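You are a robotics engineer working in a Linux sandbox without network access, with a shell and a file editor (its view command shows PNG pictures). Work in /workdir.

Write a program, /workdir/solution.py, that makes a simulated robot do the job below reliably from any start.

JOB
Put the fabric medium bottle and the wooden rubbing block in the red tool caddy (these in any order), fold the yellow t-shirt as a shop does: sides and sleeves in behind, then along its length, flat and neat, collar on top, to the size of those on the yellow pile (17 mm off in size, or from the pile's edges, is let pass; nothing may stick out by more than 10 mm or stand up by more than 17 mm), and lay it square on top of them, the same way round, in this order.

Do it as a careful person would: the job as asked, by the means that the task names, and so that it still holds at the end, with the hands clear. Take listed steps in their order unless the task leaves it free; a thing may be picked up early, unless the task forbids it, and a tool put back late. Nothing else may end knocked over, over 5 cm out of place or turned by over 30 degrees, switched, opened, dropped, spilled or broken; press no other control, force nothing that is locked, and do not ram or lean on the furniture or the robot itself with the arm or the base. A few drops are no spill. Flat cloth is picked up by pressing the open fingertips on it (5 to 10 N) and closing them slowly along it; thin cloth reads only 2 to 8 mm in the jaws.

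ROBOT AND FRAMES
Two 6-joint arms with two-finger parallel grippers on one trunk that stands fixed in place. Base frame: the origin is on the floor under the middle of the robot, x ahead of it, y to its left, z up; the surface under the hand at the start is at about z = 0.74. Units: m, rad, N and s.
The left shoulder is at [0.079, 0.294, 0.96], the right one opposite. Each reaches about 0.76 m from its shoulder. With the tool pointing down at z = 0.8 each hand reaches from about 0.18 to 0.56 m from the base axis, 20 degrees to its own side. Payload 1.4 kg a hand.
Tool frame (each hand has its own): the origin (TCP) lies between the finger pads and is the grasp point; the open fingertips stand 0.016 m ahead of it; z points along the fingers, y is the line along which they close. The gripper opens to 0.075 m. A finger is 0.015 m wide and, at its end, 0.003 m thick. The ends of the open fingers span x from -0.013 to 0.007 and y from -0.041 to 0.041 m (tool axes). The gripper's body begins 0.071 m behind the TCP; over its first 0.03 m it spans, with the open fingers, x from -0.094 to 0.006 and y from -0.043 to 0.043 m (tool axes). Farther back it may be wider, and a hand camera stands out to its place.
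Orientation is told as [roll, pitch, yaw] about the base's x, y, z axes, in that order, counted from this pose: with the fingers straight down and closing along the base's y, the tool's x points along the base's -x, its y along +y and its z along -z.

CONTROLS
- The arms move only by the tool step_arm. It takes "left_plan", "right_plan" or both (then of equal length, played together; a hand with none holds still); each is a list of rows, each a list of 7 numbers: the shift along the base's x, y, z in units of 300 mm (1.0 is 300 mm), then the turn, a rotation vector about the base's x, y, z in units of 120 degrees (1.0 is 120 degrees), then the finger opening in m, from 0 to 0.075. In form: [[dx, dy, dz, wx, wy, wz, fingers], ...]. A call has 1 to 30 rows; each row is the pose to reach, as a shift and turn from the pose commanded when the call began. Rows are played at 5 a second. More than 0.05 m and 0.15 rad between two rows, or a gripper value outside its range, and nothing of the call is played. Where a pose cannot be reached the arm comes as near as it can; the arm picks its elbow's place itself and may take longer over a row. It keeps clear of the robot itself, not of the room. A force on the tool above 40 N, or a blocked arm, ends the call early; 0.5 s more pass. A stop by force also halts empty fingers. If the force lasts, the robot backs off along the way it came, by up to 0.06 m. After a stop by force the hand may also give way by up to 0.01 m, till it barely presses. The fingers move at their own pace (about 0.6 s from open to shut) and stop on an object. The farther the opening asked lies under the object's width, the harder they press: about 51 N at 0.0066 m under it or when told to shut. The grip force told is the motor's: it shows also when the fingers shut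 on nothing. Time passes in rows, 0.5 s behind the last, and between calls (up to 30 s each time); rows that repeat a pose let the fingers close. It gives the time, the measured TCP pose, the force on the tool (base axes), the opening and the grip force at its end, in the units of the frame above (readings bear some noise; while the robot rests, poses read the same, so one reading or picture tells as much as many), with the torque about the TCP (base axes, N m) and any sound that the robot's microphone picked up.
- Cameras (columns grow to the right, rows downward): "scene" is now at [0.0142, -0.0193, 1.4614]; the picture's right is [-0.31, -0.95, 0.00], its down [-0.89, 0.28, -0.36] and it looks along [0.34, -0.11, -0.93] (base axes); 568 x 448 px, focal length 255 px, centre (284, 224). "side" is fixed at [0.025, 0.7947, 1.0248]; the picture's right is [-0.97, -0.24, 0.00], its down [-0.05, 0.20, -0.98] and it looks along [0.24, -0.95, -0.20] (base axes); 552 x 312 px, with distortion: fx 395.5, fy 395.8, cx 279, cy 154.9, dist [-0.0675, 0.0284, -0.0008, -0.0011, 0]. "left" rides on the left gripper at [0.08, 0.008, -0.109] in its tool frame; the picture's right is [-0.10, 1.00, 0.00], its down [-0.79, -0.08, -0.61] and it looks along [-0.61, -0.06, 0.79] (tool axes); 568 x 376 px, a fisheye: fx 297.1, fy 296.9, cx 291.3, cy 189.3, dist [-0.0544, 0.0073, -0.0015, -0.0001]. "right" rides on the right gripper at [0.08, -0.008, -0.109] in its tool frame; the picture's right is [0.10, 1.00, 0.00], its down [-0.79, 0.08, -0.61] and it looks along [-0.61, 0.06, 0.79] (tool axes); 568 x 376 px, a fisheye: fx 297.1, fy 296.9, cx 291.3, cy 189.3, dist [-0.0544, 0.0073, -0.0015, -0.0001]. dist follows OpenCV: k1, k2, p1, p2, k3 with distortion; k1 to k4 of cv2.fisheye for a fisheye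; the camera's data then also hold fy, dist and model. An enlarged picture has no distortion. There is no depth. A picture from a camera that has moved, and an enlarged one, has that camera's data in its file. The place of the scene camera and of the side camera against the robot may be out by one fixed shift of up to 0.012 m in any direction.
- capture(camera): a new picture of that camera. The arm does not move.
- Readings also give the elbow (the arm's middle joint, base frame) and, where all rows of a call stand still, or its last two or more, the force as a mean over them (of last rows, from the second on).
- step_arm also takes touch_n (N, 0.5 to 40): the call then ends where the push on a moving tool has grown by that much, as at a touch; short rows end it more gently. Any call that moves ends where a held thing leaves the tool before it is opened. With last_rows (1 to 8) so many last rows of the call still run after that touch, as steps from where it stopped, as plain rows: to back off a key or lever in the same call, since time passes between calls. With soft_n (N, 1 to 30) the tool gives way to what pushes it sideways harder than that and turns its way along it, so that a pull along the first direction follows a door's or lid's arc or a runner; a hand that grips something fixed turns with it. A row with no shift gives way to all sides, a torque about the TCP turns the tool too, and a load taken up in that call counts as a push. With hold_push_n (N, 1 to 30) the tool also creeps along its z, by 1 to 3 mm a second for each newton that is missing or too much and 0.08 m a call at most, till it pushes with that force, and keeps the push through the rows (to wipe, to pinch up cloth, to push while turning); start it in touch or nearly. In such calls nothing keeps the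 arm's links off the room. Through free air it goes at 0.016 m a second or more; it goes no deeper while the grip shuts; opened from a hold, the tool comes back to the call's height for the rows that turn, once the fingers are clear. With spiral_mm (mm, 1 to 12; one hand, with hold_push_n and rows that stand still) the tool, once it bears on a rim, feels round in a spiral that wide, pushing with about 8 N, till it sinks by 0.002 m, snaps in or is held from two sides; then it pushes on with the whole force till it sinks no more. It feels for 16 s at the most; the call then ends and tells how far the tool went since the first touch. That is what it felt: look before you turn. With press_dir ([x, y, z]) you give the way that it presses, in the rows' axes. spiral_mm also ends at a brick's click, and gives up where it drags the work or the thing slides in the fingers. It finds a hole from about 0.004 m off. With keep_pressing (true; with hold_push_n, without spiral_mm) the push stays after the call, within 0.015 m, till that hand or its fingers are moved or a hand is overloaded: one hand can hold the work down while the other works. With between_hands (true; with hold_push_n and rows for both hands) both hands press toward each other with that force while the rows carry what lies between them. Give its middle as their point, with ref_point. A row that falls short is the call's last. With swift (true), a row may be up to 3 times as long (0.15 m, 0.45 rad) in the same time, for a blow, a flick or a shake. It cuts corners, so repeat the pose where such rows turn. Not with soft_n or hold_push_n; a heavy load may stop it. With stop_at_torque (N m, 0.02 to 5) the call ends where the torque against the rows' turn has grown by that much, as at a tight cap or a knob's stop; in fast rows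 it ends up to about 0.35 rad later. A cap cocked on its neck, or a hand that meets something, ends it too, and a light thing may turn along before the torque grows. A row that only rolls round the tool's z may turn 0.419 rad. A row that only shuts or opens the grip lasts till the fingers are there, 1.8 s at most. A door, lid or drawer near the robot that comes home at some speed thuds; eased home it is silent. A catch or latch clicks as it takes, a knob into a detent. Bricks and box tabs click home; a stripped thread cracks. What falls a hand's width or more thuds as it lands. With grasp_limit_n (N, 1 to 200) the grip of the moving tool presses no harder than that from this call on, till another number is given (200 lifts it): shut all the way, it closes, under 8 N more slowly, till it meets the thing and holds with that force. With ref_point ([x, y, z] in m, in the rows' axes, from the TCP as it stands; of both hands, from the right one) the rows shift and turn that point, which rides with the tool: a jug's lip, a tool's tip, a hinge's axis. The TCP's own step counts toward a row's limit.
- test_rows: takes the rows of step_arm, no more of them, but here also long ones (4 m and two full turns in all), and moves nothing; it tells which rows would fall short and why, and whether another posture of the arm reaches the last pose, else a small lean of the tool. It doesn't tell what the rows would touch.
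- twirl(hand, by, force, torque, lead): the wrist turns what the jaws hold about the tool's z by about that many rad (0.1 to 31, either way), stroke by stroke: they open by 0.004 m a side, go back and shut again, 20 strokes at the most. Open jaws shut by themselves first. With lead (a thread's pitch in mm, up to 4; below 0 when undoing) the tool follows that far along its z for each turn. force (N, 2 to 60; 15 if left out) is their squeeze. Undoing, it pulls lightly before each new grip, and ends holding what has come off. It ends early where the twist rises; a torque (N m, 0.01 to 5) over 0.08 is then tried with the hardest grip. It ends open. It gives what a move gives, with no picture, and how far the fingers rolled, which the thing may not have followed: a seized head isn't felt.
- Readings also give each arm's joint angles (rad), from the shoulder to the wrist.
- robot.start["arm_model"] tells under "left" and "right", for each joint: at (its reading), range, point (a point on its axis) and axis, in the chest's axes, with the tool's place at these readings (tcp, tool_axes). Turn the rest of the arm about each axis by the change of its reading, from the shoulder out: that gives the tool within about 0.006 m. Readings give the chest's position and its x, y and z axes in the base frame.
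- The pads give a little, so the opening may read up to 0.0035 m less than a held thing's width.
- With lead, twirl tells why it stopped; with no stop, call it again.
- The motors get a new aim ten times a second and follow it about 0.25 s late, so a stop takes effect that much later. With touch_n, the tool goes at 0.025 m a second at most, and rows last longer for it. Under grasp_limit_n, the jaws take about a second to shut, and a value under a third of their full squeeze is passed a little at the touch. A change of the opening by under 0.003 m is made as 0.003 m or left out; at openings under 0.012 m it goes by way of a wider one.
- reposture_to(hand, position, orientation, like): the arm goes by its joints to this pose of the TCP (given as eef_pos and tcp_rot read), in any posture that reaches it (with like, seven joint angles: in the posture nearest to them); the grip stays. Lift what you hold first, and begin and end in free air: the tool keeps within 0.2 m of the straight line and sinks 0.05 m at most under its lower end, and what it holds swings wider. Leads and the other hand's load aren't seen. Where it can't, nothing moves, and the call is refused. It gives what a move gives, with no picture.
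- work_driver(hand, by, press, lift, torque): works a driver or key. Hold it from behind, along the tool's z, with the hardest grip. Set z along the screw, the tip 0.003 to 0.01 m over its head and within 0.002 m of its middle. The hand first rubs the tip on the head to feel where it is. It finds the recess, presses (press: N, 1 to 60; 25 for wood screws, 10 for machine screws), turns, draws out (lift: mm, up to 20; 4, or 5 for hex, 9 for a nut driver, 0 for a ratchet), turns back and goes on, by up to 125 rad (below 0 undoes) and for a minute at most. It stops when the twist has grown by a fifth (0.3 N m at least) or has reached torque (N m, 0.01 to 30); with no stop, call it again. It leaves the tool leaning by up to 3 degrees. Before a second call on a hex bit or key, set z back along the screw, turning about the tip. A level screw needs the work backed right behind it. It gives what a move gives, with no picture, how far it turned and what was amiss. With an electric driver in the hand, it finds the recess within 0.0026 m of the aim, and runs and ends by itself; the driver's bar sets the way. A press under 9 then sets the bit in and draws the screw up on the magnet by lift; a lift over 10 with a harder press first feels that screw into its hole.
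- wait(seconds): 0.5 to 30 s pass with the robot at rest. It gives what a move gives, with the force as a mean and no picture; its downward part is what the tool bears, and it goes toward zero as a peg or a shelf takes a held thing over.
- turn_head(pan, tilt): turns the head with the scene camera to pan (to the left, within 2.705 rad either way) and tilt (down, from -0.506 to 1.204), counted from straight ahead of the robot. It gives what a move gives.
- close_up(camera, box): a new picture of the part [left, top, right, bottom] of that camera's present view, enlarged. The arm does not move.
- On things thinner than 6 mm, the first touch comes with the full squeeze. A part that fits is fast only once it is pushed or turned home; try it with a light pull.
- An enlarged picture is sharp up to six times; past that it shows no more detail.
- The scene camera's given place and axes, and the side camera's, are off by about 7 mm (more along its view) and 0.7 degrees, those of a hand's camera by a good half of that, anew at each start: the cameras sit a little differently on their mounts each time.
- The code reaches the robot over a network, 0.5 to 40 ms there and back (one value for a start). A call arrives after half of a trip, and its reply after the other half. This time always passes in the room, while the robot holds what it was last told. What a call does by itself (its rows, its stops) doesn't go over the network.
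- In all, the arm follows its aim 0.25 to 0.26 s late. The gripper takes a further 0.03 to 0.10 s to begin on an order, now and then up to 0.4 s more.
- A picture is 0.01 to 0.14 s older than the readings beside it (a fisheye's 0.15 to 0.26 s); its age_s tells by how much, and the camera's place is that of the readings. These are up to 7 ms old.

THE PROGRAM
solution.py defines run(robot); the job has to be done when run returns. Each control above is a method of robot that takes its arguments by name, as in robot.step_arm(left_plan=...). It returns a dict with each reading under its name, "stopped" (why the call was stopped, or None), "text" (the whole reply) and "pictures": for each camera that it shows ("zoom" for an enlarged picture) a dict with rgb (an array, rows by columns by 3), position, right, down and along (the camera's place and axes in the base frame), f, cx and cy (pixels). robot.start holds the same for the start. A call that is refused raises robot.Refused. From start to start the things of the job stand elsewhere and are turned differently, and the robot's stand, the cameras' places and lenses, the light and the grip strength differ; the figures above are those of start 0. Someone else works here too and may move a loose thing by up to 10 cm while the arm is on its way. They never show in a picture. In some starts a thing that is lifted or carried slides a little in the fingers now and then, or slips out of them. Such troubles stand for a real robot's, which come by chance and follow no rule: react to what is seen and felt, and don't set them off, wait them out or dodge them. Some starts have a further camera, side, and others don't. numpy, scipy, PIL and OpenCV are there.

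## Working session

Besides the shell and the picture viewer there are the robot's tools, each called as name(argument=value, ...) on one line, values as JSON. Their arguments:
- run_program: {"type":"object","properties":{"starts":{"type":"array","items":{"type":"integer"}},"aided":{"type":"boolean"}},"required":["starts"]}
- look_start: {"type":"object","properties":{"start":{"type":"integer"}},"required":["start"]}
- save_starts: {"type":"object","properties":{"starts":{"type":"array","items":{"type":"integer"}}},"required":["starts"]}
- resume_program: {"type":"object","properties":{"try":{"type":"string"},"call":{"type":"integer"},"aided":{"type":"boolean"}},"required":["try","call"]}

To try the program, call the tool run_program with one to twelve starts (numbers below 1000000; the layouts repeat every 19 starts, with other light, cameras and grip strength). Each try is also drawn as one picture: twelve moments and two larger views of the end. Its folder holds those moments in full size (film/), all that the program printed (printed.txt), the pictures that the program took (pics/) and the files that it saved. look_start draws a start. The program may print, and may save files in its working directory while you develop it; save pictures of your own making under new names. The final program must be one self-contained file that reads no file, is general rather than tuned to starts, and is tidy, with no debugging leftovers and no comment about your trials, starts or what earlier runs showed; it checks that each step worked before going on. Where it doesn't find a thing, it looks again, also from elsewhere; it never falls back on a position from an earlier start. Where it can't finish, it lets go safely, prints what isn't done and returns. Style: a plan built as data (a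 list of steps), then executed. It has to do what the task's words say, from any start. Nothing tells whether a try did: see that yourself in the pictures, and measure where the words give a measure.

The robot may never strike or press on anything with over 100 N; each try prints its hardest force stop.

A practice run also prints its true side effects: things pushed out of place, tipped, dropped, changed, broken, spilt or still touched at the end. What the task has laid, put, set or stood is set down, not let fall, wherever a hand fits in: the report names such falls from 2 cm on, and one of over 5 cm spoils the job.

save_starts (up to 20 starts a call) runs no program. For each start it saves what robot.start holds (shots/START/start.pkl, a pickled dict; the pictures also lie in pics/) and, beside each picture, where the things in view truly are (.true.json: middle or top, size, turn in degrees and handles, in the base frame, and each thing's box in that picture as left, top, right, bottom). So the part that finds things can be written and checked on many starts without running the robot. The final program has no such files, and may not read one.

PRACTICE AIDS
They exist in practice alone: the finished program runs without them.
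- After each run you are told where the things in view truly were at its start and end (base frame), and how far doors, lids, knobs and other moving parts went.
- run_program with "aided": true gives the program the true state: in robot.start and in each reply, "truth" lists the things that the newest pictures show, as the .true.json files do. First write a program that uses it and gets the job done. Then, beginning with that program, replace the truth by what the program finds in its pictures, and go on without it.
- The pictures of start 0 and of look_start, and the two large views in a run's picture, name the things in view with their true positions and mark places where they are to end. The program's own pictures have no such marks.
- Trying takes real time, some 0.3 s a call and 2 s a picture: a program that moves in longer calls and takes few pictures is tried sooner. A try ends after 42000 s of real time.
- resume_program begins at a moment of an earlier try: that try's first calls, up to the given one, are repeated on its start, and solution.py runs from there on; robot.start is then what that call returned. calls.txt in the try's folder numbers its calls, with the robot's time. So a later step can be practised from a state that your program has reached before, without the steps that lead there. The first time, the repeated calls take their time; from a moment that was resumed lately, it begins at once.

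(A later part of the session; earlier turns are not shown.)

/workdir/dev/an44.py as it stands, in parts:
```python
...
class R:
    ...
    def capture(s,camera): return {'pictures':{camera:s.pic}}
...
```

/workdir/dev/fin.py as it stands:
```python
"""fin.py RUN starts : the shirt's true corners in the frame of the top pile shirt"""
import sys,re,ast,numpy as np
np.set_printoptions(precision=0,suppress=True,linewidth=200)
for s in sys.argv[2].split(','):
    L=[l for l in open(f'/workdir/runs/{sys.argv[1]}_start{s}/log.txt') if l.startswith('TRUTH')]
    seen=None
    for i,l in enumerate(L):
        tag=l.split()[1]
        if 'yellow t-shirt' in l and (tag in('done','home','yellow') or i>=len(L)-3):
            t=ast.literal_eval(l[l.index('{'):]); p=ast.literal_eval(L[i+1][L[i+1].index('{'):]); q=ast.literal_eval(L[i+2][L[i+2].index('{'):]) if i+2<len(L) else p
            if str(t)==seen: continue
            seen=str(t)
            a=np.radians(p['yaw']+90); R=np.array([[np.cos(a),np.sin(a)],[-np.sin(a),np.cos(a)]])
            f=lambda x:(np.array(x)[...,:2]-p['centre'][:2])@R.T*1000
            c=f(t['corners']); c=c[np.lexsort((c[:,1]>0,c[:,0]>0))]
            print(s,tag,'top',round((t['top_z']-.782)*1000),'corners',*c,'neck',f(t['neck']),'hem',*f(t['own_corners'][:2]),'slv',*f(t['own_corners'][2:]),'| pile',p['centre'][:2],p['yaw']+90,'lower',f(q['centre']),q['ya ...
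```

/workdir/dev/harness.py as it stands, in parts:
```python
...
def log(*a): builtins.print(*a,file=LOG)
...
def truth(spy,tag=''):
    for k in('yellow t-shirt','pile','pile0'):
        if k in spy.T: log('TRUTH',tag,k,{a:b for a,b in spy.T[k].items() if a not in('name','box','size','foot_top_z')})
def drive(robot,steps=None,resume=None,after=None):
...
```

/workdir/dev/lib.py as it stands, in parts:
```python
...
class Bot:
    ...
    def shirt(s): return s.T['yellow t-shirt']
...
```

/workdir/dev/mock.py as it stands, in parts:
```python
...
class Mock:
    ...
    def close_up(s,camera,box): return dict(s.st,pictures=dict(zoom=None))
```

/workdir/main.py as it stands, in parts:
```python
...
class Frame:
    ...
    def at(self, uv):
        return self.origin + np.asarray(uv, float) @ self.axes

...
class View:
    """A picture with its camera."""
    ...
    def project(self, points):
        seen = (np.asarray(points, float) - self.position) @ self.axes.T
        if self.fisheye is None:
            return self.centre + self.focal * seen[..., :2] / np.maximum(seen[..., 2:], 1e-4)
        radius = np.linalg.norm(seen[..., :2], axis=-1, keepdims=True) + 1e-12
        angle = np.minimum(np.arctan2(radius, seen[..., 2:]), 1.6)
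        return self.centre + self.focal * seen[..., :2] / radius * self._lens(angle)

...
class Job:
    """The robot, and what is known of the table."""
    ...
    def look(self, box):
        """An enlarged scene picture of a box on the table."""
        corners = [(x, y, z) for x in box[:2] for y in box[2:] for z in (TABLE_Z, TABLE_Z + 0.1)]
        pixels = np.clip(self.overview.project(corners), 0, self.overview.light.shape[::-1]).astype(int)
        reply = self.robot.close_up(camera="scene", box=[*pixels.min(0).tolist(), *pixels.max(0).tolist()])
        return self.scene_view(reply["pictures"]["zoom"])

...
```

```bash
cd /workdir; sed -n 261,500p src/f_fold.py; cat src/g_run.py; cat dev/harness.py; cat dev/build.sh
```

```text
# its edge, then back, which tips the hem over. Both ends stay on the table, and so the sides stay in.
TUCKING = [(0.005, 0.035), (0.06, 0.115), (0.135, 0.162), (0.06, 0.152), (-0.1, 0.15), (-0.135, 0.1), (-0.15, 0.06)]
# The last steps of the way as (length, height); before each, the collar half is turned into line.
ALIGNING = [(0.018, 0.035), (0.017, 0.016)]


def pinch_across(job, u, outline, least):
    """Pinches the folded shirt near both its sides. Returns where in its frame each hand holds it."""
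    pinch(job, {hand: (job.shirt.at((u, side * PINCH_ASIDE)), *CROSS_LEANS[hand]) for hand, side in SIDES.items()},
          outline, least=least, along=raised(job.shirt.axes[0], 0.0))
    return {hand: job.shirt.local(job.arms.measured(hand).tip) for hand in HANDS}


def held_pose(hand, point, z, tilt=0):
    """A pose of a hand that holds the shirt across; a tilt swings its fingertips toward the collar."""
    return Pose(raised(point, z), np.array([*CROSS_LEANS[hand], SIDES[hand] * tilt]), 0.0)


def follow_collar(job, held, z):
    """Sets the frame of the held shirt by where the hands are and where its collar is seen, at height z."""
    grip = np.mean(list(held.values()), 0)
    hands = np.mean([job.arms.measured(hand).tip[:2] for hand in HANDS], 0)
    guess = Frame(hands, job.shirt.angle).shifted(job.marks[0] - grip - (RIDGE, 0))
    collar = find_collar(job.look(box_round(guess.origin, 0.14)), guess, z)
    job.shirt = frame_through([job.marks[0], grip], [collar, hands])


def draw_to(job, goal, z):
    """Moves the hands, at height z, as the held shirt has to move to lie at goal."""
    carry_cloth(job, {hand: [replace(aim, tip=raised(goal.at(job.shirt.local(aim.tip)), z))]
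                      for hand, aim in job.arms.aim.items()}, 0.012)
    job.shirt = goal


def fold_length(job):
    """Lifts the middle of the shirt and lays the collar half over the hem half."""
    width, outline = measure_strip(job)
    print("width", width, job.shirt, job.marks)
    strip, held = job.shirt, pinch_across(job, -FOLD_FROM_COLLAR, outline, FOUR_PLIES)
    print("held", held)
    ways = {hand: [held_pose(hand, strip.at((u - FOLD_FROM_COLLAR, held[hand][1] + 0.002 * side)), CLOTH_Z + height)
                   for u, height in TUCKING] for hand, side in SIDES.items()}
    carry_cloth(job, {hand: way[:3] for hand, way in ways.items()}, 0.03)
    job.hook("top")
    carry_cloth(job, {hand: way[3:] for hand, way in ways.items()}, 0.03)
    for step, height in ALIGNING:
        follow_collar(job, held, CLOTH_Z + 0.003)
        print("ALIGN", strip.local(job.shirt.origin), job.shirt.angle - strip.angle)
        draw_to(job, strip.shifted((strip.local(job.shirt.origin)[0] - step, 0)), CLOTH_Z + height)
    let_go(job, HANDS, -strip.axes[0])
    job.hook("folded")


# ---------------------------------------------------------------- sliding

PILE_SPOTS, PILE_PRESS = [(0, 0), (-0.03, 0.015), (-0.05, 0.03)], 9
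PACKET_SPOTS, PACKET_PRESS = [(-0.12, 0), (-0.135, 0), (-0.15, 0)], 5
WORKING_ANGLE, WORKING_GAP = -3.0, 0.025


def press_poses(job, frames, spots, z):
    """The right hand's poses on one spot of a thing as it goes through some frames, with the fingertips side by side."""
    for spot, yaw, pitch in itertools.product(spots, (0, -10, 10, -20, 20), sorted(range(-20, 42, 4), key=abs)):
        poses = [Pose(raised(frame.at(spot), z), np.array([frame.angle + yaw, pitch, 0]), 0.075) for frame in frames]
        if all(job.arms.allows("right", pose.tip, pose.lean)[0] for pose in poses):
            return poses
    raise Trouble("a shirt is out of reach")


def slide(job, poses, force):
    """Presses the fingertips on what lies at the first pose and slides it through the others."""
    arms, start = job.arms, poses[0]
    arms.move({"right": [start.shifted(0.08 * UP), start.shifted(0.035 * UP)]})
    arms.play([{"right": arms.levelled("right", start).shifted(0.012 * UP)}])
    if arms.touch_down(["right"], force):
        offset, twist = arms.measured("right").tip - start.tip, arms.aim["right"].lean - start.lean
        for end in poses[1:]:
            for _ in range(2 if end is poses[-1] else 1):
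                miss = LEVEL @ (end.tip + offset - arms.measured("right").tip)
                if np.linalg.norm(miss) > 0.004:
                    arms.play([{"right": Pose(arms.aim["right"].tip + miss, end.lean + twist, end.opening)}], pace=0.02,
                              hold_push_n=force, **DOWNWARD)
    eased = replace(arms.aim["right"], tip=raised(arms.measured("right").tip, arms.aim["right"].tip[2]))
    arms.play([{"right": eased}, {"right": eased.shifted(0.05 * UP)}], pace=0.015)
    arms.park(["right"], rise=0.04)


def working_place(job):
    """Where the pile is put for the shirt to be laid on it: within reach of both hands, a hand's room from the caddy."""
    y = min(-0.09, job.arms.obstacles["caddy"][0][1] - FOLDED_WIDTH / 2 - 0.085)
    return Frame(np.array([max(0.35, job.table_edge + 0.06), y]), WORKING_ANGLE)


def push_shirt_out(job):
    """Slides the folded shirt outward, to make room for the pile between it and the robot."""
    measure_packet(job)
    for _ in range(3):
        goal = working_place(job).shifted((FOLDED_LENGTH / 2 + WORKING_GAP + job.packet_length, 0))
        slide(job, press_poses(job, [job.shirt, goal], PACKET_SPOTS, CLOTH_Z + 0.012), PACKET_PRESS)
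        job.shirt = goal
        measure_packet(job)
        job.hook("pushed")
        if np.linalg.norm(job.shirt.origin - goal.origin) < 0.02 and abs(job.shirt.angle - goal.angle) < 6:
            return
    raise Trouble("the shirt does not slide")


def fetch_pile(job):
    """Slides the pile in line with the shirt, behind its fold."""
    job.pile_home = see_pile(job, job.pile.origin)
    job.set_pile(job.pile_home, PILE_Z)
    goal = job.shirt.shifted((-job.packet_length - WORKING_GAP - FOLDED_LENGTH / 2, 0))
    for _ in range(4):
        beside = [goal.shifted((0, -0.22))] if goal.local(job.pile.origin)[1] < -0.25 else []
        slide(job, press_poses(job, [job.pile, *beside, goal], PILE_SPOTS, PILE_Z + 0.003), PILE_PRESS)
        job.set_pile(see_pile(job, goal.origin), PILE_Z)
        if np.linalg.norm(job.pile.origin - goal.origin) < 0.014 and abs(job.pile.angle - goal.angle) < 6:
            return
    raise Trouble("the pile does not come within reach of both hands")


# ---------------------------------------------------------------- onto the pile

FOLD_PINCH = 0.026
# The way of the held fold as (distance short of where it is thought to end, height over the pile, tilt of the
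# hands), in stretches. It runs so high that the shirt's ends climb the pile's edge without pushing it along.
DRAWING = [[(0.215, 0.055, 15), (0.17, 0.09, 15), (0.1, 0.09, 15)], [(0.06, 0.09, 15), (0.035, 0.065, 8)], [(0.012, 0.024, 0)]]
# The way of the opening fingers that lays the pinched fold over, as (outward, up, opening).
SMOOTHING = [(0.012, 0.0, 0.03), (0.02, 0.01, 0.03), (0.034, 0.004, 0.03), (0.042, -0.004, 0.03), (0.042, 0.03, 0.03)]


def pile_view(job):
    return job.look(box_round(job.pile.origin, 0.19))


def near_end(job):
    """The edges of the pile's near end, which stay in view while the shirt is drawn on, in the pile's frame."""
    edges = chart(pile_view(job), box_round(job.pile.origin, 0.16), PILE_Z - 0.007)
    outline = np.column_stack([job.pile.local(edges), edges[:, 2], edges[:, 3:] @ job.pile.axes.T])
    return outline[(outline[:, 0] < -0.075) & (abs(outline[:, 1]) < 0.11)]


def lay_on_pile(job):
    """Takes the folded shirt by its fold and draws it up onto the pile, which pulls both its halves straight."""
    length, pile_end = job.packet_length, near_end(job)
    held = pinch_across(job, FOLD_PINCH - length, np.vstack([job.packet_edges, job.pile.place(PILE_OUTLINE)]), BOTH_PLIES)
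    print("held", held)
    ways = {hand: [held_pose(hand, job.shirt.at(held[hand]), CLOTH_Z + 0.035)] for hand in HANDS}
    for stretch in DRAWING:
        for hand, side in SIDES.items():
            ways[hand] += [held_pose(hand, job.pile.at(held[hand] + (length / 2 + RIDGE + short, 0.002 * side)), PILE_Z + height, tilt)
                           for short, height, tilt in stretch]
        carry_cloth(job, ways, 0.02)
        fit = fit_outline(pile_view(job), job.pile, pile_end, least=60)
        print("DRAWN", job.pile, fit and fit[0])
        job.set_pile(fit[0] if fit else job.pile, PILE_Z)
        ways = {hand: [] for hand in HANDS}
        job.hook("over")
    goal = job.pile.shifted((length / 2, 0))
    for _ in range(3):
        follow_collar(job, held, PILE_Z + 0.004)
        print("LAY", goal.local(job.shirt.origin), job.shirt.angle - goal.angle)
        if np.abs(goal.local(job.shirt.at([(0, 0), (-length, 0)])) - [(0, 0), (-length, 0)]).max() < 0.004:
            break
        draw_to(job, goal, PILE_Z + 0.016)
    job.hook("laid")
    let_go(job, HANDS, -job.pile.axes[0], SMOOTHING)
    job.set_pile(job.pile, PILE_Z + PACKET_THICKNESS)
    job.hook("done")


# ---------------------------------------------------------------- the pile's way back

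# How the hand is held against the pile's left foot, as (yaw, pitch), so that only the fingertips touch.
PUSH_LEANS = [(90, -12), (90, -20), (-90, 44), (90, -6), (90, 0)]
PUSH_GAP, PUSH_DOWN, PUSH_HEIGHT, LONGEST_STROKE = 0.02, 4, 0.008, 0.3


def stroke(job, goal, lean):
    """The right hand's poses, as far as it reaches, for pushing the pile to goal, and where the pile then is."""
    pile, poses = job.pile, []
    way = pile.local(goal.origin)
    contact = (-0.055 * np.clip(way[0] / max(abs(way[1]), 0.01), -0.5, 0.5), FOLDED_WIDTH / 2)
    frames = [pile.shifted((0, PUSH_GAP))] + [Frame(pile.at(part * way), pile.angle + part * (goal.angle - pile.angle))
                                              for part in np.linspace(0, 1, 2 + int(abs(way[1]) / 0.02))]
    for frame in frames[:2 + int(LONGEST_STROKE / 0.02)]:
        job.set_pile(frame if poses else pile, job.pile_top)
        pose = Pose(raised(frame.at(contact), TABLE_Z + 0.01), np.array([frame.angle + lean[0], lean[1], 0]), 0.075)
        if not job.arms.allows("right", pose.tip, pose.lean, slack=0.016)[0]:
            break
        poses.append(pose)
    job.set_pile(pile, job.pile_top)
    return poses, frames[len(poses) - 1]


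def push_pile(job, goal):
    """Slides the pile toward goal with the fingertips against its foot, just clear of the table."""
    arms = job.arms
    poses, end = max((stroke(job, goal, lean) for lean in PUSH_LEANS), key=lambda found: len(found[0]))
    if len(poses) < 3:
        raise Trouble("the hand does not get beside the pile")
    arms.move({"right": [poses[0].shifted(0.11 * UP)]})
    arms.settle({"right": poses[0]}, keep=LEVEL)
    arms.play([{"right": replace(arms.aim["right"], tip=raised(arms.aim["right"].tip, TABLE_Z + 0.02))}], pace=0.02)
    if arms.touch_down(["right"], PUSH_DOWN) and arms.measured("right").tip[2] < TABLE_Z + 0.03:
        level = arms.measured("right").tip[2] + PUSH_HEIGHT - poses[0].tip[2]
        if arms.play([{"right": pose.shifted(level * UP)} for pose in poses]):
            arms.settle({"right": poses[-1]}, keep=LEVEL)
        job.set_pile(end, job.pile_top)
        arms.play([{"right": arms.aim["right"].shifted(raised(0.025 * end.axes[1], 0.012))}])
    arms.park(["right"], rise=0.1)


def return_pile(job):
    """Slides the pile back to its place, following it by the print of the shirt that now lies on top."""
    home, job.shirt = job.pile_home, None
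    marker, _ = see_print(job, job.pile.origin, job.pile_top)
    slip, twist = marker.local(job.pile.origin), job.pile.angle - marker.angle
    for _ in range(5):
        push_pile(job, home)
        marker, _ = see_print(job, job.pile.origin, job.pile_top)
        job.set_pile(Frame(marker.at(slip), marker.angle + twist), job.pile_top)
        print("PILE", job.pile, home)
        job.hook("home")
        if np.linalg.norm(job.pile.origin - home.origin) < 0.028 and abs(job.pile.angle - home.angle) < 15:
            return
    raise Trouble("the pile is not back in its place")

# ---------------------------------------------------------------- the plan

PLAN = [
    ("look over the table", survey),
    ("put the bottle in the caddy", put_in_caddy, BOTTLE),
    ("put the block in the caddy", put_in_caddy, BLOCK),
    ("take the shirt by the hem", take_hem),
    ("take the shirt by the shoulder", take_shoulder),
    ("fold the sides and sleeves in behind", fold_sides),
    ("fold the shirt along its length", fold_length),
    ("slide the shirt outward", push_shirt_out),
    ("draw the pile within reach of both hands", fetch_pile),
    ("lay the shirt on the pile", lay_on_pile),
    ("slide the pile back to its place", return_pile),
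]


def run(robot):
    job = Job(robot)
    for number, (name, action, *arguments) in enumerate(PLAN):
        try:
            action(job, *arguments)
        except (Trouble, robot.Refused) as trouble:
            print(f"Stopped: {trouble}. Not done: " + "; ".join(step[0] for step in PLAN[number:]) + ".")
            return
    print("Done.")
"""dev wrapper: logs every call, pickles the job after each step, can resume."""
import sys,os,re,time,pickle,builtins,traceback,shutil,inspect
import numpy as np
sys.path.insert(0,'/workdir')
shutil.copy('/workdir/main.py','main_used.py')
import main as M
np.set_printoptions(precision=4,suppress=True,linewidth=200)
LOG=open('log.txt','a',buffering=1)
def log(*a): builtins.print(*a,file=LOG)
M.print=log
START=int(re.findall(r'start(\d+)',os.getcwd())[0])
class Spy:
    def __init__(s,robot): s.r=robot; s.Refused=robot.Refused; s.start=robot.start; s.n=0; s.t0=time.time(); s.job=None; s.T={}; s.pend=None; s.note(robot.start)
    def note(s,r):
        for t in r.get('truth') or []:
            n=t['name']
            if 'folded' in n: n='pile' if t['centre'][2]>0.76 else 'pile0'
            s.T[n]=t
    def flush(s):
        if s.pend:
            tag,hs,r=s.pend; s.pend=None; a=s.job.arms
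            for h in hs:
                m=a.measured(h)
                log(f"{tag} {h[0].upper()} p={m.tip} e={np.round((m.tip-a.aim[h].tip)*1000).astype(int)} lean={np.round(m.lean).astype(int)} F={r[h+'_wrist_force']} w={r[h+'_width']} g={r[h+'_gripper_force']}")
            extra=[t for t in r['text'].split('\n') if not t.startswith(('clock','left_','right_','chest','head')) and 'joints allow' not in t and not t.startswith('stops so far')]
            if extra or r['stopped']: log('    !',r['stopped'],extra)
    def __getattr__(s,name):
        f=getattr(s.r,name)
        def g(**kw):
            s.flush()
            r=f(**kw); s.n+=1; s.note(r)
            st=[x.function for x in inspect.stack(0) if x.filename.endswith('main.py') and x.function not in('play','<genexpr>','<dictcomp>')]
            tag=f"#{s.n} t={r.get('clock')} rt={time.time()-s.t0:.0f} {'<'.join(st[:2])}"
            if name=='step_arm':
                hs=[h for h in M.HANDS if h+'_plan' in kw]; s.pend=(tag+f" n={len(kw[hs[0]+'_plan'])}",hs,r)
            elif name=='test_rows':
                if 'fall short' in r['text']: log(tag,'TEST',r['text'][:300])
            else: log(tag,name,kw)
            return r
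        return g
def wrap(name):
    f=getattr(M,name)
    def g(*a,**k):
        r=f(*a,**k)
        d=r
        if name=='measure_packet': d=(a[0].shirt,round(a[0].packet_length,4))
        if name=='register': d=((r.motion*[1000,1000,1000,57,57,57]).round(1),r.matched)
        log('   >',name,d); return r
    setattr(M,name,g)
for n in 'register see_pile find_caddy measure_packet measure_shirt look_for hover_over'.split():
    if hasattr(M,n): wrap(n)
def truth(spy,tag=''):
    for k in('yellow t-shirt','pile','pile0'):
        if k in spy.T: log('TRUTH',tag,k,{a:b for a,b in spy.T[k].items() if a not in('name','box','size','foot_top_z')})
def drive(robot,steps=None,resume=None,after=None):
    spy=Spy(robot); job=M.Job(spy); spy.job=job
    if resume:
        d=pickle.load(open(resume,'rb')); spy.n=d.pop('n'); job.__dict__.update(d); job.robot=spy; job.arms.robot=spy
    for k,(name,action,*args) in enumerate(M.PLAN):
        if steps is not None and k not in steps: continue
        log('=====',k,name)
        try: action(job,*args)
        except Exception as e:
            spy.flush(); log('FAILED',traceback.format_exc()); print('FAILED at',k,repr(e))
            try:
                job.arms.grip(M.HANDS,0.03); job.arms.park(); job.look((0.17,0.75,-0.5,0.2)); truth(spy)
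            except Exception: log(traceback.format_exc())
            return job
        spy.flush(); log('errors',{h:np.r_[e[:3]*1000,np.degrees(e[3:])].round(1) for h,e in job.arms.errors.items()}); truth(spy,'(last seen)')
        job.robot=job.arms.robot=None
        pickle.dump(dict(job.__dict__,n=spy.n),open(f'state{k}.pkl','wb')); job.robot=job.arms.robot=spy
        log('saved',k,'at call',spy.n)
        if after: after(k,job,spy)
    return job
#!/bin/sh
cd /workdir && cat src/[a-z]_*.py > main.py && python3 -c "import main"
```

```bash
cd /workdir; nproc; free -g; cat > dev/sol035.py <<'EOF'
import sys; sys.path.insert(0,'/workdir/dev')
from harness import *
def side(spy,pts):
    if 'sv' not in spy.__dict__:
        try: spy.sv=M.View(spy.capture(camera='side')['pictures']['side'])
        except spy.Refused: spy.sv=None
    if spy.sv is None: return
    px=spy.sv.project(np.array(pts)); lo=np.maximum(px.min(0),0).astype(int); hi=np.minimum(px.max(0),(552,312)).astype(int)
    spy.close_up(camera='side',box=[*lo.tolist(),*hi.tolist()])
def hook(job,tag):
    spy=job.robot; log('HOOK',tag)
    if tag=='strip': side(spy,[(.2,-.04,.72),(.75,-.04,.72),(.2,-.2,.85)])
    elif tag=='top':
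        x,y=job.arms.aim['left'].tip[:2]
        side(spy,[(x-.2,y+.05,.73),(x+.14,y+.05,.73),(x-.2,y-.15,.94),(x+.14,y-.15,.94)]); job.look((x-.25,x+.15,y-.25,y+.15))
    else:
        x,y=job.pile.origin if tag in('laid','done','home','over') else job.shirt.at((-.115,0))
        d=.28 if tag=='over' else .16
        side(spy,[(x-.16,y+.1,.73),(x+d,y+.1,.73),(x-.16,y-.1,.88),(x+d,y-.1,.88)])
        if tag in('done',): job.look((x-.17,x+.17,y-.17,y+.17))
    spy.wait(seconds=.5); truth(spy,tag)
M.Job.hook=hook
def run(robot):
    drive(robot)
EOF
cp dev/sol035.py solution.py; sh dev/build.sh; cp -r src dev/src_035; ls runs | tail -8
```

```text
2
               total        used        free      shared  buff/cache   available
Mem:               3           0           3           0           0           3
Swap:              0           0           0
032_start10
033_start10
034_start10
034_start12
034_start18
034_start2
034_start4
034_start9
```

run_program(starts=[10,2,4,18,7,12], aided=true)

```text
start 10: the program ran to its end; ended at 382 s after 332 calls; force stops 0; side effects: tee pile was pushed out of place; picture: runs/035_start10/film.png
truly, at the start (base frame, m): fabric medium bottle middle [0.328, 0.014, 0.79], turned -85.0 degrees; tool caddy top [0.398, 0.195, 0.744], turned -90.0 degrees; wooden rubbing block middle [0.43, 0.013, 0.757], turned -71.0 degrees; yellow t-shirt middle [0.474, -0.19, 0.742], its own corners (two of the hem, then the upper outer ends) [[0.243, -0.023, 0.742], [0.243, -0.356, 0.742], [0.589, -0.442, 0.743], [0.589, 0.062, 0.743]], the middle of its top edge [0.677, -0.19, 0.742], 100% lying open; red tool caddy middle [0.398, 0.195, 0.76], turned -90.0 degrees; folded yellow t-shirt middle [0.368,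 -0.542, 0.771], turned -95.0 degrees; folded yellow t-shirt middle [0.378, -0.544, 0.75], turned -98.0 degrees
truly, at the end (base frame, m): fabric medium bottle middle [0.356, 0.209, 0.794], turned -62.0 degrees; tool caddy top [0.398, 0.195, 0.744], turned -90.0 degrees; wooden rubbing block middle [0.45, 0.2, 0.761], turned -77.0 degrees; yellow t-shirt middle [0.299, -0.544, 0.792], its own corners (two of the hem, then the upper outer ends) [[0.41, -0.537, 0.796], [0.397, -0.605, 0.791], [0.36, -0.52, 0.791], [0.349, -0.577, 0.793]], the middle of its top edge [0.402, -0.552, 0.792], 27% lying open; red tool caddy middle [0.398, 0.195, 0.76], turned -90.0 degrees
FAILED at 10 Trouble('the pile is not back in its place')

start 2: the program ran to its end; ended at 434 s after 386 calls; force stops 0; side effects: tee pile was pushed out of place; picture: runs/035_start2/film.png
truly, at the start (base frame, m): fabric medium bottle middle [0.3, -0.044, 0.79], turned -109.0 degrees; tool caddy top [0.448, 0.095, 0.744], turned -90.0 degrees; wooden rubbing block middle [0.458, -0.025, 0.757], turned -112.0 degrees; yellow t-shirt middle [0.524, -0.29, 0.742], its own corners (two of the hem, then the upper outer ends) [[0.293, -0.123, 0.742], [0.293, -0.456, 0.742], [0.639, -0.542, 0.743], [0.639, -0.038, 0.743]], the middle of its top edge [0.727, -0.29, 0.742], 100% lying open; red tool caddy middle [0.448, 0.095, 0.76], turned -90.0 degrees
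truly, at the end (base frame, m): fabric medium bottle middle [0.427, 0.121, 0.794], turned -81.0 degrees; tool caddy top [0.448, 0.095, 0.744], turned -90.0 degrees; wooden rubbing block middle [0.501, 0.116, 0.761], turned -79.0 degrees; yellow t-shirt middle [0.364, -0.683, 0.793], its own corners (two of the hem, then the upper outer ends) [[0.469, -0.712, 0.795], [0.449, -0.768, 0.791], [0.4, -0.705, 0.786], [0.433, -0.703, 0.797]], the middle of its top edge [0.461, -0.678, 0.799], 28% lying open; title plaque middle [0.568, 0.575, 0.767], turned -90.0 degrees
FAILED at 10 Trouble('the pile is not back in its place')

start 4: the program ran to its end; ended at 392 s after 341 calls; force stops 0; side effects: tee pile was pushed out of place; picture: runs/035_start4/film.png
truly, at the start (base frame, m): fabric medium bottle middle [0.442, 0.109, 0.79], turned -67.0 degrees; tool caddy top [0.498, 0.245, 0.744], turned -90.0 degrees; wooden rubbing block middle [0.563, 0.14, 0.757], turned -83.0 degrees; yellow t-shirt middle [0.574, -0.14, 0.742], its own corners (two of the hem, then the upper outer ends) [[0.343, 0.027, 0.742], [0.343, -0.306, 0.742], [0.689, -0.392, 0.743], [0.689, 0.113, 0.743]], the middle of its top edge [0.777, -0.14, 0.742], 100% lying open; red tool caddy middle [0.498, 0.245, 0.76], turned -90.0 degrees
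truly, at the end (base frame, m): fabric medium bottle middle [0.448, 0.26, 0.794], turned -54.0 degrees; tool caddy top [0.498, 0.245, 0.744], turned -90.0 degrees; wooden rubbing block middle [0.543, 0.252, 0.761], turned -76.0 degrees; yellow t-shirt middle [0.363, -0.474, 0.791], its own corners (two of the hem, then the upper outer ends) [[0.45, -0.429, 0.777], [0.447, -0.552, 0.784], [0.424, -0.428, 0.79], [0.388, -0.543, 0.807]], the middle of its top edge [0.479, -0.506, 0.783], 28% lying open; red tool caddy middle [0.498, 0.245, 0.76], turned -90.0 degrees
FAILED at 10 Trouble('the pile is not back in its place')

start 18: the program ran to its end; ended at 393 s after 342 calls; force stops 0; side effects: tee pile was pushed out of place; picture: runs/035_start18/film.png
truly, at the start (base frame, m): fabric medium bottle middle [0.271, 0.187, 0.79], turned -87.0 degrees; tool caddy top [0.348, 0.295, 0.744], turned -90.0 degrees; wooden rubbing block middle [0.315, 0.126, 0.757], turned -94.0 degrees; yellow t-shirt middle [0.424, -0.09, 0.742], its own corners (two of the hem, then the upper outer ends) [[0.193, 0.077, 0.742], [0.193, -0.256, 0.742], [0.539, -0.342, 0.743], [0.539, 0.162, 0.743]], the middle of its top edge [0.627, -0.09, 0.742], 100% lying open; red tool caddy middle [0.348, 0.295, 0.76], turned -90.0 degrees
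truly, at the end (base frame, m): fabric medium bottle middle [0.292, 0.305, 0.794], turned -36.0 degrees; tool caddy top [0.348, 0.295, 0.744], turned -90.0 degrees; wooden rubbing block middle [0.381, 0.303, 0.761], turned -76.0 degrees; yellow t-shirt middle [0.298, -0.489, 0.792], its own corners (two of the hem, then the upper outer ends) [[0.403, -0.468, 0.791], [0.389, -0.574, 0.788], [0.331, -0.446, 0.791], [0.352, -0.512, 0.796]], the middle of its top edge [0.402, -0.515, 0.787], 30% lying open; red tool caddy middle [0.348, 0.295, 0.76], turned -90.0 degrees
FAILED at 10 Trouble('the pile is not back in its place')

start 7: the program ran to its end; ended at 68 s after 66 calls; force stops 0; side effects: none; picture: runs/035_start7/film.png
truly, at the start (base frame, m): fabric medium bottle middle [0.397, 0.075, 0.79], turned -88.0 degrees; tool caddy top [0.448, 0.195, 0.744], turned -90.0 degrees; wooden rubbing block middle [0.487, 0.021, 0.757], turned -52.0 degrees; yellow t-shirt middle [0.524, -0.19, 0.742], its own corners (two of the hem, then the upper outer ends) [[0.293, -0.023, 0.742], [0.293, -0.356, 0.742], [0.639, -0.442, 0.743], [0.639, 0.062, 0.743]], the middle of its top edge [0.727, -0.19, 0.742], 100% lying open; red tool caddy middle [0.448, 0.195, 0.76], turned -90.0 degrees
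truly, at the end (base frame, m): fabric medium bottle middle [0.399, 0.206, 0.794], turned -63.0 degrees; tool caddy top [0.448, 0.195, 0.744], turned -90.0 degrees; wooden rubbing block middle [0.494, 0.007, 0.758], turned -43.0 degrees; yellow t-shirt middle [0.524, -0.19, 0.742], its own corners (two of the hem, then the upper outer ends) [[0.293, -0.023, 0.742], [0.293, -0.356, 0.742], [0.639, -0.442, 0.743], [0.639, 0.062, 0.743]], the middle of its top edge [0.727, -0.19, 0.742], 100% lying open; red tool caddy middle [0.448, 0.195, 0.76], turned -90.0 degrees
FAILED at 2 Trouble('the block is out of reach')

start 12: the program ran to its end; ended at 361 s after 329 calls; force stops 0; side effects: none; picture: runs/035_start12/film.png
truly, at the start (base frame, m): fabric medium bottle middle [0.248, 0.003, 0.79], turned -98.0 degrees; tool caddy top [0.348, 0.145, 0.744], turned -90.0 degrees; wooden rubbing block middle [0.365, -0.035, 0.757], turned -79.0 degrees; yellow t-shirt middle [0.424, -0.24, 0.742], its own corners (two of the hem, then the upper outer ends) [[0.193, -0.073, 0.742], [0.193, -0.406, 0.742], [0.539, -0.492, 0.743], [0.539, 0.012, 0.743]], the middle of its top edge [0.627, -0.24, 0.742], 100% lying open; red tool caddy middle [0.348, 0.145, 0.76], turned -90.0 degrees
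truly, at the end (base frame, m): fabric medium bottle middle [0.299, 0.152, 0.794], turned -68.0 degrees; tool caddy top [0.348, 0.145, 0.744], turned -90.0 degrees; wooden rubbing block middle [0.383, 0.147, 0.761], turned -78.0 degrees; yellow t-shirt middle [0.291, -0.603, 0.789], its own corners (two of the hem, then the upper outer ends) [[0.35, -0.533, 0.752], [0.387, -0.59, 0.789], [0.329, -0.548, 0.788], [0.349, -0.613, 0.795]], the middle of its top edge [0.393, -0.55, 0.784], 28% lying open; flank fin middle [0.528, 0.574, 0.771], turned -90.0 degrees; title plaque middle [0.468, 0.625, 0.767], turned -90.0 degrees
FAILED at 10 Trouble('the pile is not back in its place')
```

```bash
cd /workdir; for s in 10 2 4 18 12; do echo "== $s"; grep -h "^width\|^held\|measure_packet\|^ALIGN\|^DRAWN\|^LAY\|^PILE\|TEST" runs/035_start$s/log.txt | cut -c1-220; done; python3 dev/fin.py 035 10 2 4 18 12
```

```text
== 10
width 0.17229038154469642 Frame(origin=array([ 0.6792, -0.1697]), angle=np.float64(-5.7719096786485755)) [[ 0.     -0.0004]
held {'left': array([-0.2183,  0.0491]), 'right': array([-0.2183, -0.0537])}
ALIGN [-0.2052 -0.0218] -7.461912256928444
ALIGN [-0.2076 -0.0198] -6.141616713922567
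   > measure_packet (Frame(origin=array([ 0.4609, -0.1505]), angle=-6.939549592358008), np.float64(0.2182))
   > measure_packet (Frame(origin=array([ 0.7072, -0.1044]), angle=-5.033207453856156), np.float64(0.2171))
held {'left': array([-0.1856,  0.0524]), 'right': array([-0.1839, -0.0544])}
DRAWN Frame(origin=array([ 0.348 , -0.0836]), angle=np.float64(-1.5054937226145584)) Frame(origin=array([ 0.348 , -0.0837]), angle=np.float64(-1.4381400708064753))
DRAWN Frame(origin=array([ 0.348 , -0.0837]), angle=np.float64(-1.4381400708064753)) Frame(origin=array([ 0.3479, -0.0836]), angle=np.float64(-1.4834788971510553))
DRAWN Frame(origin=array([ 0.3479, -0.0836]), angle=np.float64(-1.4834788971510553)) Frame(origin=array([ 0.348, -0.084]), angle=np.float64(-1.58756399388958))
LAY [ 0.0369 -0.0116] -3.1781696831187904
LAY [ 0.0188 -0.0067] -1.819940326713126
LAY [-0.0007 -0.0002] -0.006828645062595173
PILE Frame(origin=array([ 0.3295, -0.3782]), angle=np.float64(-8.04321396459398)) Frame(origin=array([ 0.3678, -0.5472]), angle=np.float64(-5.89354380432878))
PILE Frame(origin=array([ 0.3141, -0.5439]), angle=np.float64(-11.633324760294931)) Frame(origin=array([ 0.3678, -0.5472]), angle=np.float64(-5.89354380432878))
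PILE Frame(origin=array([ 0.3141, -0.5437]), angle=np.float64(-11.627165917364783)) Frame(origin=array([ 0.3678, -0.5472]), angle=np.float64(-5.89354380432878))
PILE Frame(origin=array([ 0.3134, -0.5469]), angle=np.float64(-12.859248615902635)) Frame(origin=array([ 0.3678, -0.5472]), angle=np.float64(-5.89354380432878))
PILE Frame(origin=array([ 0.3135, -0.5467]), angle=np.float64(-12.77334839029914)) Frame(origin=array([ 0.3678, -0.5472]), angle=np.float64(-5.89354380432878))
== 2
width 0.17278194580591788 Frame(origin=array([ 0.7183, -0.168 ]), angle=np.float64(-6.220323074176709)) [[ 0.0001 -0.0026]
held {'left': array([-0.2182,  0.0509]), 'right': array([-0.2186, -0.0525])}
ALIGN [-0.196  -0.0214] -6.841994226591624
ALIGN [-0.1992 -0.0181] -5.246128951358547
   > measure_packet (Frame(origin=array([ 0.5101, -0.1467]), angle=-6.020603731052149), np.float64(0.2266))
   > measure_packet (Frame(origin=array([ 0.7214, -0.1644]), angle=-4.359749429495952), np.float64(0.2285))
held {'left': array([-0.2   ,  0.0496]), 'right': array([-0.1976, -0.0546])}
DRAWN Frame(origin=array([ 0.3447, -0.1365]), angle=np.float64(-0.37811342999699527)) Frame(origin=array([ 0.3444, -0.1361]), angle=np.float64(-0.11825725613761273))
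DRAWN Frame(origin=array([ 0.3444, -0.1361]), angle=np.float64(-0.11825725613761273)) Frame(origin=array([ 0.3451, -0.1369]), angle=np.float64(-0.6143018235908981))
DRAWN Frame(origin=array([ 0.3451, -0.1369]), angle=np.float64(-0.6143018235908981)) Frame(origin=array([ 0.345, -0.137]), angle=np.float64(-0.8916337992209024))
LAY [ 0.0217 -0.0284] -8.554534479210144
LAY [0.0099 0.0007] 0.659500954780651
LAY [0.0019 0.007 ] 1.7918195389456693
PILE Frame(origin=array([ 0.3678, -0.4381]), angle=np.float64(-13.050757484453133)) Frame(origin=array([ 0.43  , -0.6863]), angle=np.float64(2.053384659974439))
PILE Frame(origin=array([ 0.3754, -0.6558]), angle=np.float64(-22.212710920130124)) Frame(origin=array([ 0.43  , -0.6863]), angle=np.float64(2.053384659974439))
PILE Frame(origin=array([ 0.3789, -0.6964]), angle=np.float64(-27.64826547958575)) Frame(origin=array([ 0.43  , -0.6863]), angle=np.float64(2.053384659974439))
PILE Frame(origin=array([ 0.3758, -0.6997]), angle=np.float64(-27.449763534621585)) Frame(origin=array([ 0.43  , -0.6863]), angle=np.float64(2.053384659974439))
PILE Frame(origin=array([ 0.3747, -0.7008]), angle=np.float64(-26.87130279673764)) Frame(origin=array([ 0.43  , -0.6863]), angle=np.float64(2.053384659974439))
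== 4
#94 t=None rt=1939 move<carry_cloth TEST right hand would fall short: row 10, 11 (row 10: the arm would meet the other arm; short by 0.014 m and 0.035 rad; no clear posture reaches the last pose from here)
width 0.1690443142585893 Frame(origin=array([ 0.7578, -0.1682]), angle=np.float64(-6.157793388366518)) [[-0.      0.0015]
held {'left': array([-0.2207,  0.0464]), 'right': array([-0.2198, -0.0534])}
ALIGN [-0.1864 -0.0327] -9.66932076487739
ALIGN [-0.1903 -0.0308] -8.995662241432335
   > measure_packet (Frame(origin=array([ 0.5575, -0.1571]), angle=-6.262753666432546), np.float64(0.2394))
   > measure_packet (Frame(origin=array([ 0.744 , -0.0917]), angle=2.101362685043612), np.float64(0.2423))
   > measure_packet (Frame(origin=array([ 0.7518, -0.0906]), angle=2.6186143848897667), np.float64(0.2427))
   > measure_packet (Frame(origin=array([ 0.7518, -0.1026]), angle=-0.8358745755694903), np.float64(0.2422))
held {'left': array([-0.2069,  0.0508]), 'right': array([-0.209, -0.053])}
DRAWN Frame(origin=array([ 0.3586, -0.0976]), angle=np.float64(0.17871316808672688)) Frame(origin=array([ 0.3582, -0.0949]), angle=np.float64(0.5828697173067059))
DRAWN Frame(origin=array([ 0.3582, -0.0949]), angle=np.float64(0.5828697173067059)) Frame(origin=array([ 0.3589, -0.0971]), angle=np.float64(0.08381337845195624))
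DRAWN Frame(origin=array([ 0.3589, -0.0971]), angle=np.float64(0.08381337845195624)) Frame(origin=array([ 0.359 , -0.0976]), angle=np.float64(-0.235477986103592))
LAY [ 0.011  -0.0098] -2.8359389325322533
LAY [ 0.0051 -0.0118] -2.8018111410485056
LAY [ 0.018  -0.0055] -1.2194827826939516
PILE Frame(origin=array([ 0.4046, -0.4   ]), angle=np.float64(-16.674031228785978)) Frame(origin=array([ 0.4444, -0.4735]), angle=np.float64(-2.128198967019071))
PILE Frame(origin=array([ 0.393 , -0.4788]), angle=np.float64(-22.470696388731497)) Frame(origin=array([ 0.4444, -0.4735]), angle=np.float64(-2.128198967019071))
PILE Frame(origin=array([ 0.3871, -0.4863]), angle=np.float64(-22.145130690065017)) Frame(origin=array([ 0.4444, -0.4735]), angle=np.float64(-2.128198967019071))
PILE Frame(origin=array([ 0.3825, -0.4924]), angle=np.float64(-22.655947394846024)) Frame(origin=array([ 0.4444, -0.4735]), angle=np.float64(-2.128198967019071))
PILE Frame(origin=array([ 0.3779, -0.4981]), angle=np.float64(-22.49983519218354)) Frame(origin=array([ 0.4444, -0.4735]), angle=np.float64(-2.128198967019071))
== 18
width 0.17493766395835914 Frame(origin=array([ 0.6781, -0.1602]), angle=np.float64(-2.719774692372262)) [[-0.0002 -0.0058]
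held {'left': array([-0.2173,  0.0491]), 'right': array([-0.218 , -0.0544])}
ALIGN [-0.2054 -0.0129] -5.094328142130745
ALIGN [-0.2139 -0.0267] -8.168516894464371
   > measure_packet (Frame(origin=array([ 0.4612, -0.1472]), angle=-1.6140412925806142), np.float64(0.2225))
   > measure_packet (Frame(origin=array([ 0.7169, -0.0969]), angle=-3.1759351158196543), np.float64(0.2245))
held {'left': array([-0.1912,  0.0492]), 'right': array([-0.194 , -0.0545])}
DRAWN Frame(origin=array([ 0.352 , -0.0763]), angle=np.float64(-1.2279326542173927)) Frame(origin=array([ 0.3519, -0.0765]), angle=np.float64(-1.1639332908118625))
DRAWN Frame(origin=array([ 0.3519, -0.0765]), angle=np.float64(-1.1639332908118625)) Frame(origin=array([ 0.352 , -0.0765]), angle=np.float64(-1.2566255571197307))
DRAWN Frame(origin=array([ 0.352 , -0.0765]), angle=np.float64(-1.2566255571197307)) Frame(origin=array([ 0.352 , -0.0766]), angle=np.float64(-1.2495286849517393))
LAY [ 0.0255 -0.0033] -1.002700397113719
LAY [ 0.0207 -0.0084] -1.878255162867695
LAY [ 0.0024 -0.0067] -1.699679382532824
PILE Frame(origin=array([ 0.3456, -0.3723]), angle=np.float64(-11.939012364270267)) Frame(origin=array([ 0.404 , -0.4863]), angle=np.float64(-1.932568125709957))
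PILE Frame(origin=array([ 0.3238, -0.4852]), angle=np.float64(-15.800570851172408)) Frame(origin=array([ 0.404 , -0.4863]), angle=np.float64(-1.932568125709957))
PILE Frame(origin=array([ 0.322 , -0.4901]), angle=np.float64(-17.873171999698428)) Frame(origin=array([ 0.404 , -0.4863]), angle=np.float64(-1.932568125709957))
PILE Frame(origin=array([ 0.3209, -0.4938]), angle=np.float64(-19.514580258115785)) Frame(origin=array([ 0.404 , -0.4863]), angle=np.float64(-1.932568125709957))
PILE Frame(origin=array([ 0.3209, -0.4936]), angle=np.float64(-19.4380602699475)) Frame(origin=array([ 0.404 , -0.4863]), angle=np.float64(-1.932568125709957))
== 12
#88 t=None rt=818 move<carry_cloth TEST left hand would fall short: row 7, 8, 9, 10, 11 (row 7: the arm would meet the other arm; short by 0.007 m and 0.0 rad; another posture of the arm reaches the last pose)
width 0.17329799553082173 Frame(origin=array([ 0.6848, -0.1719]), angle=np.float64(-6.134124673462992)) [[-0.0003  0.0157]
held {'left': array([-0.2174,  0.0463]), 'right': array([-0.2191, -0.0537])}
ALIGN [-0.195  -0.0168] -4.120704816483499
ALIGN [-0.1996 -0.019 ] -6.161222848510768
   > measure_packet (Frame(origin=array([ 0.4752, -0.1575]), angle=-8.131470742879255), np.float64(0.2289))
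   > measure_packet (Frame(origin=array([ 0.7222, -0.1142]), angle=-3.907179264232026), np.float64(0.2302))
held {'left': array([-0.1984,  0.0508]), 'right': array([-0.1995, -0.051 ])}
DRAWN Frame(origin=array([ 0.3561, -0.0919]), angle=np.float64(-3.0295191431742863)) Frame(origin=array([ 0.3562, -0.0914]), angle=np.float64(-2.632067071091881))
DRAWN Frame(origin=array([ 0.3562, -0.0914]), angle=np.float64(-2.632067071091881)) Frame(origin=array([ 0.3561, -0.0918]), angle=np.float64(-2.8222599943310085))
DRAWN Frame(origin=array([ 0.3561, -0.0918]), angle=np.float64(-2.8222599943310085)) Frame(origin=array([ 0.3561, -0.0917]), angle=np.float64(-2.9329315946985317))
LAY [ 0.0173 -0.0379] -11.63023818643128
LAY [ 0.0154 -0.0288] -7.8138603712281824
LAY [-0.0001 -0.0083] -2.311080436320831
PILE Frame(origin=array([ 0.3329, -0.3984]), angle=np.float64(-11.080501157453696)) Frame(origin=array([ 0.3375, -0.6105]), angle=np.float64(4.591618248082397))
PILE Frame(origin=array([ 0.3114, -0.5825]), angle=np.float64(-10.475401958637505)) Frame(origin=array([ 0.3375, -0.6105]), angle=np.float64(4.591618248082397))
PILE Frame(origin=array([ 0.3064, -0.621 ]), angle=np.float64(-9.760958117289604)) Frame(origin=array([ 0.3375, -0.6105]), angle=np.float64(4.591618248082397))
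PILE Frame(origin=array([ 0.3043, -0.6247]), angle=np.float64(-8.568919466535462)) Frame(origin=array([ 0.3375, -0.6105]), angle=np.float64(4.591618248082397))
PILE Frame(origin=array([ 0.3027, -0.6282]), angle=np.float64(-7.541357570914741)) Frame(origin=array([ 0.3375, -0.6105]), angle=np.float64(4.591618248082397))
10 done top 38 corners [-105.  -87.] [-118.   71.] [  87. -105.] [87. 86.] neck [88.  3.] hem [92. 21.] [ 94. -48.] slv [40. 27.] [ 42. -31.] | pile [0.35, -0.081] -2.0 lower [10.  0.] -2.0
10 home top 38 corners [-104.  -87.] [-116.   72.] [  87. -104.] [88. 86.] neck [89.  5.] hem [94. 22.] [ 95. -48.] slv [41. 28.] [ 42. -30.] | pile [0.33, -0.372] -7.0 lower [11. -5.] -2.0
10 home top 38 corners [-106.  -87.] [-116.   73.] [  87. -106.] [87. 85.] neck [89.  3.] hem [94. 21.] [ 94. -49.] slv [41. 28.] [ 42. -30.] | pile [0.315, -0.536] -10.0 lower [10. -4.] -2.0
10 home top 38 corners [-105.  -87.] [-116.   73.] [  87. -105.] [88. 85.] neck [89.  4.] hem [94. 20.] [ 94. -49.] slv [42. 27.] [ 42. -31.] | pile [0.314, -0.539] -11.0 lower [11. -4.] -2.0
```

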